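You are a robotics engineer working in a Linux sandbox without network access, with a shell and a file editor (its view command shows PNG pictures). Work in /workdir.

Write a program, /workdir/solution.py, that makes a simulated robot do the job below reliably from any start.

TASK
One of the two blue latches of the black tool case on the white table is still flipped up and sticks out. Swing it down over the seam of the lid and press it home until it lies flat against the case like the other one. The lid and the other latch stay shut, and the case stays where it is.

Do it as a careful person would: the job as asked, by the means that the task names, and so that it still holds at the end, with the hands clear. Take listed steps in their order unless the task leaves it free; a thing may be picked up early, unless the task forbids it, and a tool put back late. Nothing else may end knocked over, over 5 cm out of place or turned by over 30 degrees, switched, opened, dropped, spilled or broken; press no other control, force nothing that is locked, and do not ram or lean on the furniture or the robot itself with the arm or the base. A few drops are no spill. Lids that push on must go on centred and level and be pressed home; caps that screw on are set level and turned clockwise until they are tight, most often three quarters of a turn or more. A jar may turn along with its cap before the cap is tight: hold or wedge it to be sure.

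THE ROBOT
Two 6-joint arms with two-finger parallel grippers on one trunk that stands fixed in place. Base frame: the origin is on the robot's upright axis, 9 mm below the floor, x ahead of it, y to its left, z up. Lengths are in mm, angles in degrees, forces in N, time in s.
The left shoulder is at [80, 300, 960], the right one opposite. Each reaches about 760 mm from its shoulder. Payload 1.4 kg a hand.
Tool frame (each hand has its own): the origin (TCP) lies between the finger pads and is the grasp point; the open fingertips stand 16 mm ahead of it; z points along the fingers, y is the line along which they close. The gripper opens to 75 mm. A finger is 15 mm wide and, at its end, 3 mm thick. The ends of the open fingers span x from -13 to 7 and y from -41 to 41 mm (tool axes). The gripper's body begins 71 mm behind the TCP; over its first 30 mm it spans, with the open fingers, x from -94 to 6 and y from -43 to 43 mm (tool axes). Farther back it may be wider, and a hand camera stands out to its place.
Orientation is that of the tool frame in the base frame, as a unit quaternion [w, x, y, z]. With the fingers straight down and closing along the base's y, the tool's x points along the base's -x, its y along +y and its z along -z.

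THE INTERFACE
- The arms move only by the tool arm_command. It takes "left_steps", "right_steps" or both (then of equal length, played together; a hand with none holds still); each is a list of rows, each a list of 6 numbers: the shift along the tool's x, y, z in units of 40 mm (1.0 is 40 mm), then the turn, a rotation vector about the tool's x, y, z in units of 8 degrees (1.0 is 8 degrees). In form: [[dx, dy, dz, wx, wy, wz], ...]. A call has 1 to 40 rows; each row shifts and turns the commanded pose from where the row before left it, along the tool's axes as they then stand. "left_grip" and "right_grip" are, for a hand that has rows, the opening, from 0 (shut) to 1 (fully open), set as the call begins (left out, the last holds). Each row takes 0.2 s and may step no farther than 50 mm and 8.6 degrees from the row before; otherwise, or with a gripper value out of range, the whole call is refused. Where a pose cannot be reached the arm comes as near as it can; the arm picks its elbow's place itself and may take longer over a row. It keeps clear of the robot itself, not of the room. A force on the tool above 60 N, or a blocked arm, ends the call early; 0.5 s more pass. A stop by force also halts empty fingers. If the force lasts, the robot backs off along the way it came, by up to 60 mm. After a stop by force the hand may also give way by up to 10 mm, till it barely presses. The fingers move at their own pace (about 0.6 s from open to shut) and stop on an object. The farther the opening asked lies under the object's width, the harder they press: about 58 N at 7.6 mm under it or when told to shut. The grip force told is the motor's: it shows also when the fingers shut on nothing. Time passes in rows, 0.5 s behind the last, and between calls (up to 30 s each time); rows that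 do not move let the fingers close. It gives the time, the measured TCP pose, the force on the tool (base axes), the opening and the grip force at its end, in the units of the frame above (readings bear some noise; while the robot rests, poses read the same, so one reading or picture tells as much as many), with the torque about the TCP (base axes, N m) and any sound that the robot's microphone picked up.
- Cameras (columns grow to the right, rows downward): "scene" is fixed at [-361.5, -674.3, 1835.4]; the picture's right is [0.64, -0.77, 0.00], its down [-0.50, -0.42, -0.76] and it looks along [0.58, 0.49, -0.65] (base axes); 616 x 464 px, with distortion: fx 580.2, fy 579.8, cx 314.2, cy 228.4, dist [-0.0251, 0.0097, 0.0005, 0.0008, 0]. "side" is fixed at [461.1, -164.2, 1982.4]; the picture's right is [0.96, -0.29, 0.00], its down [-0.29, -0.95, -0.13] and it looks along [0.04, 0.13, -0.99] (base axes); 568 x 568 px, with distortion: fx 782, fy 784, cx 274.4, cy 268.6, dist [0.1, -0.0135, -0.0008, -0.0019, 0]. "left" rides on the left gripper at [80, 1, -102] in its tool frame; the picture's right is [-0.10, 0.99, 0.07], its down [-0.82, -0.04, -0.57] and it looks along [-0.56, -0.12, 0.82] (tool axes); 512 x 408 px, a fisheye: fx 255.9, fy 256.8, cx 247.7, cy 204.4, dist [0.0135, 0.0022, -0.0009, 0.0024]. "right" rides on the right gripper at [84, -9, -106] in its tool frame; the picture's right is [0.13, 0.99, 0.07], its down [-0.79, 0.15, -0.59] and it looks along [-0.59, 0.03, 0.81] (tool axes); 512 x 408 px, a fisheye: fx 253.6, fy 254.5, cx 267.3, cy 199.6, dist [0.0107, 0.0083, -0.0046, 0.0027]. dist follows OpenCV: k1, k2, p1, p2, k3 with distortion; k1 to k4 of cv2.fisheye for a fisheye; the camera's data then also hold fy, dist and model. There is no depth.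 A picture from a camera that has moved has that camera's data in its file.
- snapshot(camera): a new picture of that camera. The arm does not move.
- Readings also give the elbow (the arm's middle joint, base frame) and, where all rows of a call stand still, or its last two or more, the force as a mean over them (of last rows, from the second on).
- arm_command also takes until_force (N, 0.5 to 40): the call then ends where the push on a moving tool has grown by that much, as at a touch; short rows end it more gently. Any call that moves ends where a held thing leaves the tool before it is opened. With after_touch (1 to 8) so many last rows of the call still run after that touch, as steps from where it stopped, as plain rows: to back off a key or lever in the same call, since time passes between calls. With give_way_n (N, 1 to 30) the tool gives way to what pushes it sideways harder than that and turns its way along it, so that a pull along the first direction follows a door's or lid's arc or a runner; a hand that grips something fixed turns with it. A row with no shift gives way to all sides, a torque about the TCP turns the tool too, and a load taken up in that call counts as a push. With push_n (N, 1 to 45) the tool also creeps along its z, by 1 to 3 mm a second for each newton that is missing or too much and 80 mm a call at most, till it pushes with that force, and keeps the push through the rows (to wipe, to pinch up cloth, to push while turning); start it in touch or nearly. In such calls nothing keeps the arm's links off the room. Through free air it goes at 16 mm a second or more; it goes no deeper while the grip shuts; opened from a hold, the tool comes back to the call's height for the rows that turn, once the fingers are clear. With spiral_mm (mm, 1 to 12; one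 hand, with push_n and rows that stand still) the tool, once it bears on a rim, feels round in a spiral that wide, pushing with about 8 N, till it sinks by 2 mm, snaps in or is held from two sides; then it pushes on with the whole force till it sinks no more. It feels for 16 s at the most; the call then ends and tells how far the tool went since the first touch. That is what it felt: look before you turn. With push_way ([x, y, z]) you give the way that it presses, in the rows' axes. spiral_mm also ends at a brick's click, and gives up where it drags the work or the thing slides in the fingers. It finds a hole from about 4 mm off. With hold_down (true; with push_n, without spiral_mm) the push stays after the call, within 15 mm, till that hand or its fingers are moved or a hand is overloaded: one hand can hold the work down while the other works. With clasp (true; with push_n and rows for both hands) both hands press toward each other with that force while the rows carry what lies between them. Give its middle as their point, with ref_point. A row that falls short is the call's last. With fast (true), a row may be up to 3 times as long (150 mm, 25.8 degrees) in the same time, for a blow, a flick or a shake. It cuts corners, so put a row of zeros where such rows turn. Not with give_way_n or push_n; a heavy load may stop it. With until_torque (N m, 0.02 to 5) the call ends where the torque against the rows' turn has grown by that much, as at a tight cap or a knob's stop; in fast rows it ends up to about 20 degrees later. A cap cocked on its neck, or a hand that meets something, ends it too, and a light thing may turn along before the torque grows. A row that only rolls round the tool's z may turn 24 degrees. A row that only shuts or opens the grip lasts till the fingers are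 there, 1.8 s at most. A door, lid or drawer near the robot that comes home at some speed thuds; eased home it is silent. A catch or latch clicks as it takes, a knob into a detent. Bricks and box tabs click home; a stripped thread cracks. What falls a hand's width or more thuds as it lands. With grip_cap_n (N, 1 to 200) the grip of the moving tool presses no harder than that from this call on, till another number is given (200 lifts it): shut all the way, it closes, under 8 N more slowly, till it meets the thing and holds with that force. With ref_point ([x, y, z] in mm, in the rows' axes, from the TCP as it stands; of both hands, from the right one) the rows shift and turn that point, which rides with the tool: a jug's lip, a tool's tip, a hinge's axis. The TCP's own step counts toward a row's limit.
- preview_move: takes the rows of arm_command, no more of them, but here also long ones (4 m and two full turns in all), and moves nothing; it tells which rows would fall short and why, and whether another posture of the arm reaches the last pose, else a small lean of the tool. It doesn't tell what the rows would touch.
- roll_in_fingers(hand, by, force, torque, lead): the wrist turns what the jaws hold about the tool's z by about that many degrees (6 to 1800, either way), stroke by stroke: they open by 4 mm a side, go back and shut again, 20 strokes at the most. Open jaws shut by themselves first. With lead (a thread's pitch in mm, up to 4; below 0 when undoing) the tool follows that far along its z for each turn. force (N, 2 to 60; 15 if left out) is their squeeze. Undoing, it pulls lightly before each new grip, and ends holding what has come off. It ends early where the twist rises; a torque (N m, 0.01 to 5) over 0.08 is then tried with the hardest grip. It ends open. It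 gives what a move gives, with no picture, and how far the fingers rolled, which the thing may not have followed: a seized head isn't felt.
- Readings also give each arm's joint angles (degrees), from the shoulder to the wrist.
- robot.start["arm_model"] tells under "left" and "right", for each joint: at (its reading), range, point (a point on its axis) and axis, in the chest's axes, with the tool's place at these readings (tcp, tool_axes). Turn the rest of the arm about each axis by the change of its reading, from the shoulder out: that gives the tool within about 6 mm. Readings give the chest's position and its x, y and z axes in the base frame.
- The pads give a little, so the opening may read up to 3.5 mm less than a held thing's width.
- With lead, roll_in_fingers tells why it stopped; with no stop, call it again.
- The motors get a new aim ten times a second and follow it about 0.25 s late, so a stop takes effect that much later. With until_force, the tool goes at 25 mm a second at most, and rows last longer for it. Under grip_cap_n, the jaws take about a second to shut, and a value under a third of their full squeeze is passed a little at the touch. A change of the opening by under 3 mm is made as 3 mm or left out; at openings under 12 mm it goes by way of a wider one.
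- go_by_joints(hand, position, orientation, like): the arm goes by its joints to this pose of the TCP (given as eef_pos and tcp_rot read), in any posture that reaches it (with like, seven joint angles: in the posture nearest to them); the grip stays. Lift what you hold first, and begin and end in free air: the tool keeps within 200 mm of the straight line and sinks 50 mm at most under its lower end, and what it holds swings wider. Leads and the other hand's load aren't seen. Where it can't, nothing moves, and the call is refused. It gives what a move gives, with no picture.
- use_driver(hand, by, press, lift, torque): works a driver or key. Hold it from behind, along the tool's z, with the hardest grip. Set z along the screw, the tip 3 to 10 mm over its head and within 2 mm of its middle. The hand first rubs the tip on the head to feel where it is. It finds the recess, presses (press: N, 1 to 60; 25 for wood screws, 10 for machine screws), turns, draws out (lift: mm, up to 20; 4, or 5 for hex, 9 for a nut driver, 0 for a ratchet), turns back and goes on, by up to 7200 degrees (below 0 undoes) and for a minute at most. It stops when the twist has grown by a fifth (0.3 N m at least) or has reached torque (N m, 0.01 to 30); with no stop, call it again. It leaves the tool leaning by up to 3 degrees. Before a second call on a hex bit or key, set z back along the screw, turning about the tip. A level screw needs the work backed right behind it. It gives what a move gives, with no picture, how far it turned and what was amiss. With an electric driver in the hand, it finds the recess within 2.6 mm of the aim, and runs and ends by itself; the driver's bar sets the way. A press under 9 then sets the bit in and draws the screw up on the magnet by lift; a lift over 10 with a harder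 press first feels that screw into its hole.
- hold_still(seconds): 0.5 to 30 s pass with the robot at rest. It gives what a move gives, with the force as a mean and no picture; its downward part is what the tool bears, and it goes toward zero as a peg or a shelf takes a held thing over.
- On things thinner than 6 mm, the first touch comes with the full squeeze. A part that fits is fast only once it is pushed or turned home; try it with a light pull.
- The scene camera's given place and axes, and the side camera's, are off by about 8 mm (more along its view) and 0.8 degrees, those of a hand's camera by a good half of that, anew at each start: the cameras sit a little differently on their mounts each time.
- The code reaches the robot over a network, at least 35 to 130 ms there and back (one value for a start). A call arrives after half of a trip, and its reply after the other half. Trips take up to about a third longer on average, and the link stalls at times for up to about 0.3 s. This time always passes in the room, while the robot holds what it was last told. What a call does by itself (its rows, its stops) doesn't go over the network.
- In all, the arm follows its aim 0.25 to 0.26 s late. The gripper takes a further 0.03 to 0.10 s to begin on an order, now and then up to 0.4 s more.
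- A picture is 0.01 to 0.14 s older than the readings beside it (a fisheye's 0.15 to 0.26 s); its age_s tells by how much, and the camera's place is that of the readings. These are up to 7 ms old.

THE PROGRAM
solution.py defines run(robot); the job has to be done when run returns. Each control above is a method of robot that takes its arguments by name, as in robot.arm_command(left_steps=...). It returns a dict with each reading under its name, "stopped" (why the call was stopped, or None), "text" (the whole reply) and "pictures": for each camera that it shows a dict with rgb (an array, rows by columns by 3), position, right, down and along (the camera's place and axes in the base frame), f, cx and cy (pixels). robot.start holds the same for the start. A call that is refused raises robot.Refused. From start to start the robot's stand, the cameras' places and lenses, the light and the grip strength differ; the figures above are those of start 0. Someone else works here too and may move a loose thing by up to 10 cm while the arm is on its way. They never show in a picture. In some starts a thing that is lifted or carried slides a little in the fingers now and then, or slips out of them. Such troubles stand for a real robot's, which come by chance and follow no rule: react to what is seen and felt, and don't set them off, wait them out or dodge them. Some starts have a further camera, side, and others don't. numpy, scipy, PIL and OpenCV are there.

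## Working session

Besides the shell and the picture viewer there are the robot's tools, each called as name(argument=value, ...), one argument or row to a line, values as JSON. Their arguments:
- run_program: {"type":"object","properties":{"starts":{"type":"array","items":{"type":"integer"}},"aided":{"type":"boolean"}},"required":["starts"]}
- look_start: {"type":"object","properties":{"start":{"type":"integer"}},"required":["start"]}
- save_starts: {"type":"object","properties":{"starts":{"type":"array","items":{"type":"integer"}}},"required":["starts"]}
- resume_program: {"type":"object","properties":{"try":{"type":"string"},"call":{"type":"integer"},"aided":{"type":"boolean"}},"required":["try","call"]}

Start 0 reads:
time_s: 0.0
left_eef_pos: [305.1, 300.5, 1033.4]
left_tcp_rot: [0.0, 0.002, 1.0, 0.0]
left_ft_force: [-0.2, 0.2, -0.6]
left_ft_torque: [0.0, 0.04, -0.06]
left_width: 75.0
left_grip_force: 0.1
left_joint angles: [-0.1, 4.8, 0.0, 87.5, 87.7, 90.0, -0.3]
left_elbow: [101.7, 300.1, 1223.0]
right_eef_pos: [237.3, -460.3, 1033.5]
right_tcp_rot: [0.002, 0.003, 1.0, 0.003]
right_ft_force: [-0.3, 0.1, -0.9]
right_ft_torque: [-0.01, -0.02, 0.0]
right_width: 75.0
right_grip_force: 0.0
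right_joint angles: [-36.2, 1.4, 0.0, 90.9, 87.7, 89.7, -35.8]
right_elbow: [81.0, -316.2, 1223.8]
chest position: [0.0, 0.1, 959.9]
chest axes: [[1.0, 0.0, 0.0], [0.0, 1.0, 0.0], [0.0, 0.0, 1.0]]
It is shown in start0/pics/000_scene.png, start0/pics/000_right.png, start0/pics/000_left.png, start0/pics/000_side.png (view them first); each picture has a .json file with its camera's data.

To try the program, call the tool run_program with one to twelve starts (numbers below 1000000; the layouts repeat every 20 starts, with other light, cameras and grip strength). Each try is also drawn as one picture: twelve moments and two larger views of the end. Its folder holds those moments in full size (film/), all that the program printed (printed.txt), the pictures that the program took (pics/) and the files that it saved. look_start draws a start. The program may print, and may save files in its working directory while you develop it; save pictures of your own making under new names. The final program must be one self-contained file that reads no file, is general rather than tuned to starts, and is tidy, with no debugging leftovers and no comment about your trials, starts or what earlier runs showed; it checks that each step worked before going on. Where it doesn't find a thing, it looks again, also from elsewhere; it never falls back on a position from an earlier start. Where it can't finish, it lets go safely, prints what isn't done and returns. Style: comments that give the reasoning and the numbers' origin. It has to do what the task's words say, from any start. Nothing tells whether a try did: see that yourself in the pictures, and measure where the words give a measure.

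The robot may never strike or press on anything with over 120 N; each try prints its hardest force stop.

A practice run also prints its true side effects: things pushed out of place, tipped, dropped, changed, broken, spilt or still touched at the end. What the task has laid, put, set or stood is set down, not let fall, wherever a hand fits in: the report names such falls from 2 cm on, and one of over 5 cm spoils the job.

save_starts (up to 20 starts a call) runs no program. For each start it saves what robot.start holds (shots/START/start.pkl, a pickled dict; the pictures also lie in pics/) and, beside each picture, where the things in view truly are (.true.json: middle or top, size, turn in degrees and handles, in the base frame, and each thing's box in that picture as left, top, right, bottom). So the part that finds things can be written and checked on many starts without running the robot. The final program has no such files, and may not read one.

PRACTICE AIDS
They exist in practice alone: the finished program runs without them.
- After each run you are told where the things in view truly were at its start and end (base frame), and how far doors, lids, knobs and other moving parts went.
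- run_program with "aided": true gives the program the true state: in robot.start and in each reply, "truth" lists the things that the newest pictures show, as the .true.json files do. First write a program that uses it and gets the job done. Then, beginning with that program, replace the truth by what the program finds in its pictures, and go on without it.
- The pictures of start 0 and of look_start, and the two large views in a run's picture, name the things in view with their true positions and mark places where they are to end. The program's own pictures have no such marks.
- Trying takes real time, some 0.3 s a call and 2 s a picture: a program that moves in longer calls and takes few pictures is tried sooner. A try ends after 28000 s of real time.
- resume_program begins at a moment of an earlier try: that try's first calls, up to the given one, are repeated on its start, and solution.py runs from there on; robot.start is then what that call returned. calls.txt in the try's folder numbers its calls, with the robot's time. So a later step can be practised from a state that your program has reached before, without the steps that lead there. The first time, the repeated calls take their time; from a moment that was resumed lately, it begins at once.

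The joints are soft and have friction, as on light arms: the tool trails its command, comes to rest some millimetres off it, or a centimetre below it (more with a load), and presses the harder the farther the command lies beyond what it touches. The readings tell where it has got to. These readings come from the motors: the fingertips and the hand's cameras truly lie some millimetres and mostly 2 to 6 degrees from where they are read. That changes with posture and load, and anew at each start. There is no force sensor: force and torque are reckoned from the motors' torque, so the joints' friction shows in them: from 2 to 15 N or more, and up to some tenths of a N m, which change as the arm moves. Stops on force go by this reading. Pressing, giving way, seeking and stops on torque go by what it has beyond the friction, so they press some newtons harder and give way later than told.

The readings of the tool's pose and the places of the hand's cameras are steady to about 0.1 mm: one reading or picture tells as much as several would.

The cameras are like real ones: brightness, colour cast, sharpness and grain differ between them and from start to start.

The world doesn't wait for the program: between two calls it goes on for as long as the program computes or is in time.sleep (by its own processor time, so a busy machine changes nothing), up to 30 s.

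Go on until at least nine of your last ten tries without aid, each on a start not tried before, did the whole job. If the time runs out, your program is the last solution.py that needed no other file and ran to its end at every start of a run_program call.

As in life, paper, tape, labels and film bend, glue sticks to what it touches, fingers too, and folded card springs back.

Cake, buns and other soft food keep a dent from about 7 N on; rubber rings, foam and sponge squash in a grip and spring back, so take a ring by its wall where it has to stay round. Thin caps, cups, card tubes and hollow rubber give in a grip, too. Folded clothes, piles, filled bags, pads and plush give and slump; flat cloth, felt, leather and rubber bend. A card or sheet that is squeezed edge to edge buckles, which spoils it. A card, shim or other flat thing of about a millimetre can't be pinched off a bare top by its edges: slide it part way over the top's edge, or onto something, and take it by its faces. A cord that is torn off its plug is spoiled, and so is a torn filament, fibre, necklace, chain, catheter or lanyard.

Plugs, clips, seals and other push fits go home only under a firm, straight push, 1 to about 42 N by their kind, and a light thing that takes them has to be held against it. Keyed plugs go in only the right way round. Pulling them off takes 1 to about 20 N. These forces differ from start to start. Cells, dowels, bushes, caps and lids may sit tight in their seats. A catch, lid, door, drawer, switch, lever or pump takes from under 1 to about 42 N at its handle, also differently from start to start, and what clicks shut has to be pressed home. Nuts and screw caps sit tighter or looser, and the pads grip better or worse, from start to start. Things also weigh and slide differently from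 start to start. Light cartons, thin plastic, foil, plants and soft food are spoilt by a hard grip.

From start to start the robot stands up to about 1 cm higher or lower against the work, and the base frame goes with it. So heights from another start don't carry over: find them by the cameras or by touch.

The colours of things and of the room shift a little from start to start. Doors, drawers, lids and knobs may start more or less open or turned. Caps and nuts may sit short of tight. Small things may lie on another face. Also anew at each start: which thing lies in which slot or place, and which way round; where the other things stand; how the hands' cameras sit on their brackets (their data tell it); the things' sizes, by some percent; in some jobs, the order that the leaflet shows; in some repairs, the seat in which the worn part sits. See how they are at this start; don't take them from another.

```bash
cd /workdir; ls -laR . | head -50; cat start0/pics/*.json; nproc; python3 -c "import cv2, scipy, numpy; print(cv2.__version__, scipy.__version__, numpy.__version__)"
```

```text
.:
total 16
drwxr-xr-x  4 agent agent 4096 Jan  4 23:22 .
drwxr-xr-x 22 root  root  4096 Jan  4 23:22 ..
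drwxr-xr-x  2 agent agent 4096 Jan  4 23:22 pics
drwxr-xr-x  3 agent agent 4096 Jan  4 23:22 start0

./pics:
total 8
drwxr-xr-x 2 agent agent 4096 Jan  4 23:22 .
drwxr-xr-x 4 agent agent 4096 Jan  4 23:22 ..

./start0:
total 12
drwxr-xr-x 3 agent agent 4096 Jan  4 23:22 .
drwxr-xr-x 4 agent agent 4096 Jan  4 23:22 ..
drwxr-xr-x 2 agent agent 4096 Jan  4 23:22 pics

./start0/pics:
total 1392
drwxr-xr-x 2 agent agent   4096 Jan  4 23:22 .
drwxr-xr-x 3 agent agent   4096 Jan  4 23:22 ..
-rw-r--r-- 1 agent agent    274 Jan  1  1970 000_left.json
-rw-r--r-- 1 agent agent 284699 Jan  1  1970 000_left.png
-rw-r--r-- 1 agent agent    271 Jan  1  1970 000_right.json
-rw-r--r-- 1 agent agent 326191 Jan  1  1970 000_right.png
-rw-r--r-- 1 agent agent    273 Jan  1  1970 000_scene.json
-rw-r--r-- 1 agent agent 405508 Jan  1  1970 000_scene.png
-rw-r--r-- 1 agent agent    274 Jan  1  1970 000_side.json
-rw-r--r-- 1 agent agent 375280 Jan  1  1970 000_side.png
{"position": [225.5, 301.2, 1134.4], "right": [0.1049, 0.9917, -0.0748], "down": [0.8229, -0.0443, 0.5664], "along": [0.5584, -0.1209, -0.8207], "f": 255.9, "cx": 247.7, "cy": 204.4, "fy": 256.8, "dist": [0.0135, 0.0022, -0.0009, 0.0024], "model": "fisheye", "age_s": 0.181}{"position": [153.9, -469.4, 1138.7], "right": [-0.1273, 0.99, -0.0609], "down": [0.7934, 0.1385, 0.5928], "along": [0.5954, 0.0272, -0.803], "f": 253.6, "cx": 267.3, "cy": 199.6, "fy": 254.5, "dist": [0.0107, 0.0083, -0.0046, 0.0027], "model": "fisheye", "age_s": 0.232}{"position": [-361.5, -674.3, 1835.4], "right": [0.6429, -0.766, 0.0], "down": [-0.4957, -0.416, -0.7624], "along": [0.584, 0.4901, -0.6471], "f": 580.2, "cx": 314.2, "cy": 228.4, "fy": 579.8, "dist": [-0.0251, 0.0097, 0.0005, 0.0008, 0], "model": "radial", "age_s": 0.026}{"position": [461.1, -164.2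, 1982.4], "right": [0.9568, -0.2909, 0.0], "down": [-0.2883, -0.9482, -0.1332], "along": [0.0388, 0.1275, -0.9911], "f": 782.0, "cx": 274.4, "cy": 268.6, "fy": 784.0, "dist": [0.1, -0.0135, -0.0008, -0.0019, 0], "model": "radial", "age_s": 0.032}2
4.12.0 1.16.1 2.3.5
```

View /workdir/start0/pics/000_scene.png

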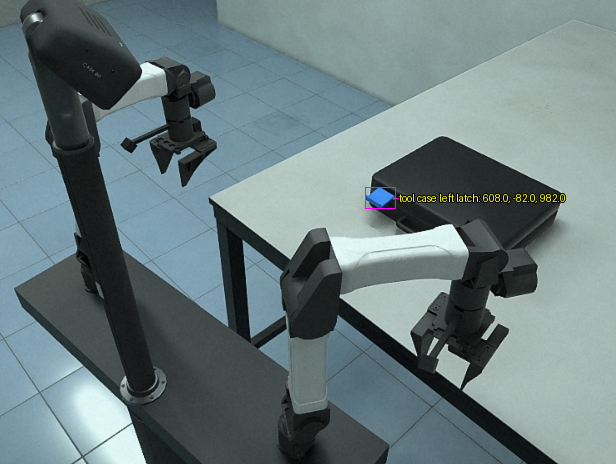

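View /workdir/start0/pics/000_right.png

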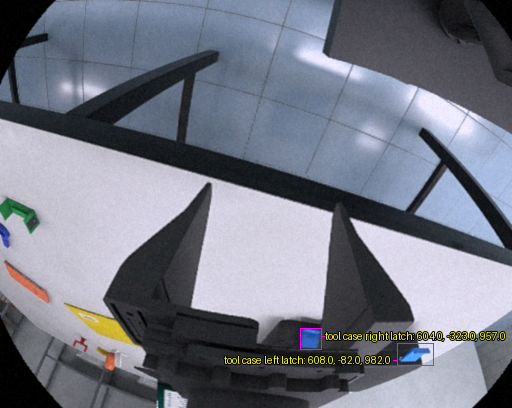

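View /workdir/start0/pics/000_left.png

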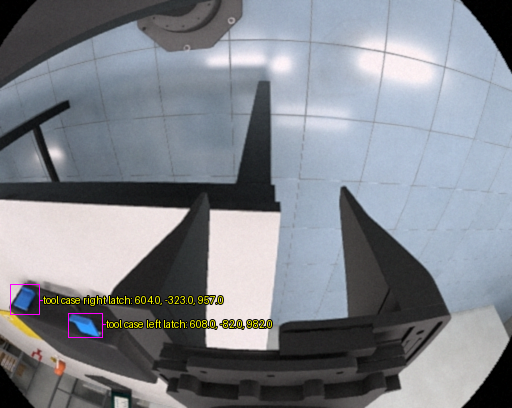

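View /workdir/start0/pics/000_side.png

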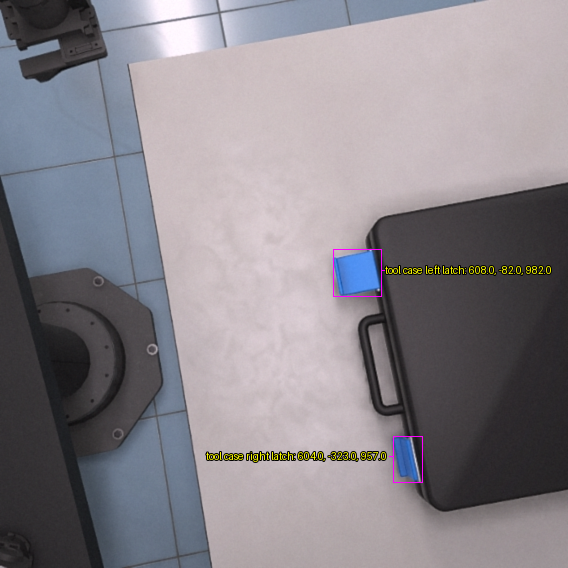

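save_starts(
  starts=[0,1,2,3,4,5,6,7,8,9,10,11,12,13,14,15,16,17,18,19],
)

```text
shots/0: start.pkl, pics/000_scene.true.json, pics/000_right.true.json, pics/000_left.true.json, pics/000_side.true.json
shots/1: start.pkl, pics/000_scene.true.json, pics/000_right.true.json, pics/000_left.true.json, pics/000_side.true.json
shots/2: start.pkl, pics/000_scene.true.json, pics/000_right.true.json, pics/000_left.true.json, pics/000_side.true.json
shots/3: start.pkl, pics/000_scene.true.json, pics/000_right.true.json, pics/000_left.true.json, pics/000_side.true.json
shots/4: start.pkl, pics/000_scene.true.json, pics/000_right.true.json, pics/000_left.true.json, pics/000_side.true.json
shots/5: start.pkl, pics/000_scene.true.json, pics/000_right.true.json, pics/000_left.true.json, pics/000_side.true.json
shots/6: start.pkl, pics/000_scene.true.json, pics/000_right.true.json, pics/000_left.true.json, pics/000_side.true.json
shots/7: start.pkl, pics/000_scene.true.json, pics/000_right.true.json, pics/000_left.true.json, pics/000_side.true.json
shots/8: start.pkl, pics/000_scene.true.json, pics/000_right.true.json, pics/000_left.true.json, pics/000_side.true.json
shots/9: start.pkl, pics/000_scene.true.json, pics/000_right.true.json, pics/000_left.true.json, pics/000_side.true.json
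shots/10: start.pkl, pics/000_scene.true.json, pics/000_right.true.json, pics/000_left.true.json, pics/000_side.true.json
shots/11: start.pkl, pics/000_scene.true.json, pics/000_right.true.json, pics/000_left.true.json, pics/000_side.true.json
shots/12: start.pkl, pics/000_scene.true.json, pics/000_right.true.json, pics/000_left.true.json, pics/000_side.true.json
shots/13: start.pkl, pics/000_scene.true.json, pics/000_right.true.json, pics/000_left.true.json, pics/000_side.true.json
shots/14: start.pkl, pics/000_scene.true.json, pics/000_right.true.json, pics/000_left.true.json, pics/000_side.true.json
shots/15: start.pkl, pics/000_scene.true.json, pics/000_right.true.json, pics/000_left.true.json, pics/000_side.true.json
shots/16: start.pkl, pics/000_scene.true.json, pics/000_right.true.json, pics/000_left.true.json, pics/000_side.true.json
shots/17: start.pkl, pics/000_scene.true.json, pics/000_right.true.json, pics/000_left.true.json, pics/000_side.true.json
shots/18: start.pkl, pics/000_scene.true.json, pics/000_right.true.json, pics/000_left.true.json, pics/000_side.true.json
shots/19: start.pkl, pics/000_scene.true.json, pics/000_right.true.json, pics/000_left.true.json, pics/000_side.true.json
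```

```bash
cd /workdir; ls shots/0 shots/0/pics; for f in shots/0/pics/*.true.json; do echo $f; cat $f; echo; done; python3 -c "
import pickle
d=pickle.load(open('shots/0/start.pkl','rb'))
for k,v in d.items():
    if k=='pictures':
        for c,p in v.items(): print(c,{a:(b if a!='rgb' else b.shape) for a,b in p.items()})
    else: print(k,repr(v))
"
```

```text
shots/0:
pics
start.pkl

shots/0/pics:
000_left.json
000_left.png
000_left.true.json
000_right.json
000_right.png
000_right.true.json
000_scene.json
000_scene.png
000_scene.true.json
000_side.json
000_side.png
000_side.true.json
shots/0/pics/000_left.true.json
{"time_s": 0.0, "things": [{"name": "tool case left latch", "centre": [608.0, -82.0, 982.0], "handles": [[590.0, -80.0, 983.0]], "moves": "turns", "axis": [0.11, 0.99, 0.0], "pivot": [635.0, -85.0, 984.0], "now": 80.0, "shut_open": [0.0, 80.0], "box": [68, 313, 102, 337]}, {"name": "tool case right latch", "centre": [604.0, -323.0, 957.0], "handles": [[600.0, -323.0, 940.0]], "moves": "turns", "axis": [0.11, 0.99, 0.0], "pivot": [607.0, -323.0, 984.0], "now": -0.0, "shut_open": [0.0, 80.0], "box": [10, 284, 39, 314]}]}
shots/0/pics/000_right.true.json
{"time_s": 0.0, "things": [{"name": "tool case left latch", "centre": [608.0, -82.0, 982.0], "handles": [[590.0, -80.0, 983.0]], "moves": "turns", "axis": [0.11, 0.99, 0.0], "pivot": [635.0, -85.0, 984.0], "now": 80.0, "shut_open": [0.0, 80.0], "box": [397, 343, 433, 365]}, {"name": "tool case right latch", "centre": [604.0, -323.0, 957.0], "handles": [[600.0, -323.0, 940.0]], "moves": "turns", "axis": [0.11, 0.99, 0.0], "pivot": [607.0, -323.0, 984.0], "now": -0.0, "shut_open": [0.0, 80.0], "box": [300, 328, 321, 349]}]}
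shots/0/pics/000_scene.true.json
{"time_s": 0.0, "things": [{"name": "tool case left latch", "centre": [608.0, -82.0, 982.0], "handles": [[590.0, -80.0, 983.0]], "moves": "turns", "axis": [0.11, 0.99, 0.0], "pivot": [635.0, -85.0, 984.0], "now": 80.0, "shut_open": [0.0, 80.0], "box": [365, 187, 395, 208]}, {"name": "tool case right latch", "centre": [604.0, -323.0, 957.0], "handles": [[600.0, -323.0, 940.0]], "moves": "turns", "axis": [0.11, 0.99, 0.0], "pivot": [607.0, -323.0, 984.0], "now": -0.0, "shut_open": [0.0, 80.0]}]}
shots/0/pics/000_side.true.json
{"time_s": 0.0, "things": [{"name": "tool case left latch", "centre": [608.0, -82.0, 982.0], "handles": [[590.0, -80.0, 983.0]], "moves": "turns", "axis": [0.11, 0.99, 0.0], "pivot": [635.0, -85.0, 984.0], "now": 80.0, "shut_open": [0.0, 80.0], "box": [333, 249, 381, 296]}, {"name": "tool case right latch", "centre": [604.0, -323.0, 957.0], "handles": [[600.0, -323.0, 940.0]], "moves": "turns", "axis": [0.11, 0.99, 0.0], "pivot": [607.0, -323.0, 984.0], "now": -0.0, "shut_open": [0.0, 80.0], "box": [393, 436, 422, 482]}]}
stopped None
text 'time_s: 0.0\nleft_eef_pos: [305.1, 300.5, 1033.4]\nleft_tcp_rot: [0.0, 0.002, 1.0, 0.0]\nleft_ft_force: [-0.2, 0.2, -0.6]\nleft_ft_torque: [0.0, 0.04, -0.06]\nleft_width: 75.0\nleft_grip_force: 0.1\nleft_joint angles: [-0.1, 4.8, 0.0, 87.5, 87.7, 90.0, -0.3]\nleft_elbow: [101.7, 300.1, 1223.0]\nright_eef_pos: [237.3, -460.3, 1033.5]\nright_tcp_rot: [0.002, 0.003, 1.0, 0.003]\nright_ft_force: [-0.3, 0.1, -0.9]\nright_ft_torque: [-0.01, -0.02, 0.0]\nright_width: 75.0\nright_grip_force: 0.0\nright_joint angles: [-36.2, 1.4, 0.0, 90.9, 87.7, 89.7, -35.8]\nright_elbow: [81.0, -316.2, 1223.8]\nchest position: [0.0, 0.1, 959.9]\nchest axes: [[1.0, 0.0, 0.0], [0.0, 1.0, 0.0], [0.0, 0.0, 1.0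]]'
time_s 0.0
left_eef_pos [305.1, 300.5, 1033.4]
left_tcp_rot [0.0, 0.002, 1.0, 0.0]
left_ft_force [-0.2, 0.2, -0.6]
left_ft_torque [0.0, 0.04, -0.06]
left_width 75.0
left_grip_force 0.1
left_joint angles [-0.1, 4.8, 0.0, 87.5, 87.7, 90.0, -0.3]
left_elbow [101.7, 300.1, 1223.0]
right_eef_pos [237.3, -460.3, 1033.5]
right_tcp_rot [0.002, 0.003, 1.0, 0.003]
right_ft_force [-0.3, 0.1, -0.9]
right_ft_torque [-0.01, -0.02, 0.0]
right_width 75.0
right_grip_force 0.0
right_joint angles [-36.2, 1.4, 0.0, 90.9, 87.7, 89.7, -35.8]
right_elbow [81.0, -316.2, 1223.8]
chest position [0.0, 0.1, 959.9]
chest axes [[1.0, 0.0, 0.0], [0.0, 1.0, 0.0], [0.0, 0.0, 1.0]]
scene {'position': array([-361.5, -674.3, 1835.4]), 'right': array([ 0.6429, -0.766 ,  0.    ]), 'down': array([-0.4957, -0.416 , -0.7624]), 'along': array([ 0.584 ,  0.4901, -0.6471]), 'f': 580.2, 'cx': 314.2, 'cy': 228.4, 'fy': 579.8, 'dist': array([-0.0251,  0.0097,  0.0005,  0.0008,  0.    ]), 'model': 'radial', 'age_s': 0.026, 'rgb': (464, 616, 3)}
right {'position': array([ 153.9, -469.4, 1138.7]), 'right': array([-0.1273,  0.99  , -0.0609]), 'down': array([0.7934, 0.1385, 0.5928]), 'along': array([ 0.5954,  0.0272, -0.803 ]), 'f': 253.6, 'cx': 267.3, 'cy': 199.6, 'fy': 254.5, 'dist': array([ 0.0107,  0.0083, -0.0046,  0.0027]), 'model': 'fisheye', 'age_s': 0.232, 'rgb': (408, 512, 3)}
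left {'position': array([ 225.5,  301.2, 1134.4]), 'right': array([ 0.1049,  0.9917, -0.0748]), 'down': array([ 0.8229, -0.0443,  0.5664]), 'along': array([ 0.5584, -0.1209, -0.8207]), 'f': 255.9, 'cx': 247.7, 'cy': 204.4, 'fy': 256.8, 'dist': array([ 0.0135,  0.0022, -0.0009,  0.0024]), 'model': 'fisheye', 'age_s': 0.181, 'rgb': (408, 512, 3)}
side {'position': array([ 461.1, -164.2, 1982.4]), 'right': array([ 0.9568, -0.2909,  0.    ]), 'down': array([-0.2883, -0.9482, -0.1332]), 'along': array([ 0.0388,  0.1275, -0.9911]), 'f': 782.0, 'cx': 274.4, 'cy': 268.6, 'fy': 784.0, 'dist': array([ 0.1   , -0.0135, -0.0008, -0.0019,  0.    ]), 'model': 'radial', 'age_s': 0.032, 'rgb': (568, 568, 3)}
arm_model {'left': {'at': [-0.1, 4.78, 0.0, 87.46, 87.75, 89.95, -0.25], 'range': [[-148.0, 173.0], [-88.0, 118.0], [0.0, 0.0], [2.0, 175.0], [-88.0, 88.0], [2.0, 178.0], [-118.0, 118.0]], 'point': [[60.0, 300.0, -40.9], [80.0, 300.0, 0.0], [80.0, 300.0, 0.0], [102.0, 300.0, 263.1], [349.2, 300.5, 313.5], [388.7, 300.6, 239.5], [349.2, 300.5, 204.2]], 'axis': [[0.0, 0.0, -1.0], [-0.0017, 1.0, 0.0], [0.0, 0.0, 0.0], [-0.0017, 1.0, 0.0], [-0.0017, 1.0, 0.0], [1.0, 0.0017, 0.0002], [-0.0002, 0.0009, 1.0]], 'slides': [False, False, False, False, False, False, False], 'tcp': [305.2, 300.5, 73.2], 'tool_axes': [[-1.0, 0.0027, -0.0002], [0.0027, 1.0, -0.0009], [0.0002, -0.0009, -1.0]]}, 'right': {'at': [-36.19, 1.42, 0.0, 90.91, 87.73, 89.66, -35.79], 'range': [[-148.0, 173.0], [-88.0, 118.0], [0.0, 0.0], [2.0, 175.0], [-88.0, 88.0], [2.0, 178.0], [-118.0, 118.0]], 'point': [[60.0, -300.0, -40.9], [76.2, -311.8, 0.0], [76.2, -311.8, 0.0], [81.4, -315.6, 263.9], [281.0, -461.6, 313.9], [312.8, -484.9, 239.9], [281.0, -461.4, 204.6]], 'axis': [[0.0, 0.0, 1.0], [0.5905, 0.807, 0.0], [0.0, 0.0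, 0.0], [0.5905, 0.807, 0.0], [0.5905, 0.807, 0.0], [-0.807, 0.5905, 0.001], [0.0027, 0.0054, -1.0]], 'slides': [False, False, False, False, False, False, False], 'tcp': [237.3, -460.4, 73.5], 'tool_axes': [[-1.0, 0.007, -0.0026], [0.007, 1.0, 0.0054], [0.0027, 0.0054, -1.0]]}}
```

```bash
cd /workdir; mkdir -p dev; cat > dev/mont.py <<'E'
import pickle,sys,numpy as np,cv2
def mont(ims,cols):
    h=max(i.shape[0] for i in ims);w=max(i.shape[1] for i in ims)
    rows=(len(ims)+cols-1)//cols
    M=np.zeros((rows*h,cols*w,3),np.uint8)
    for k,i in enumerate(ims):
        M[(k//cols)*h:(k//cols)*h+i.shape[0],(k%cols)*w:(k%cols)*w+i.shape[1]]=i
    return M
if __name__=='__main__':
  for cam in ['scene','side','left','right']:
    ims=[]
    for s in range(20):
        d=pickle.load(open(f'shots/{s}/start.pkl','rb'))
        if cam in d['pictures']:
            im=d['pictures'][cam]['rgb'][:,:,::-1].copy()
            im=cv2.resize(im,(400,int(400*im.shape[0]/im.shape[1])),interpolation=cv2.INTER_AREA)
            cv2.putText(im,str(s),(5,20),0,0.7,(0,255,255),2)
            ims.append(im)
    cv2.imwrite(f'dev/m_{cam}.png',mont(ims,5))
E
python3 dev/mont.py
```

```text
(no output)
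```

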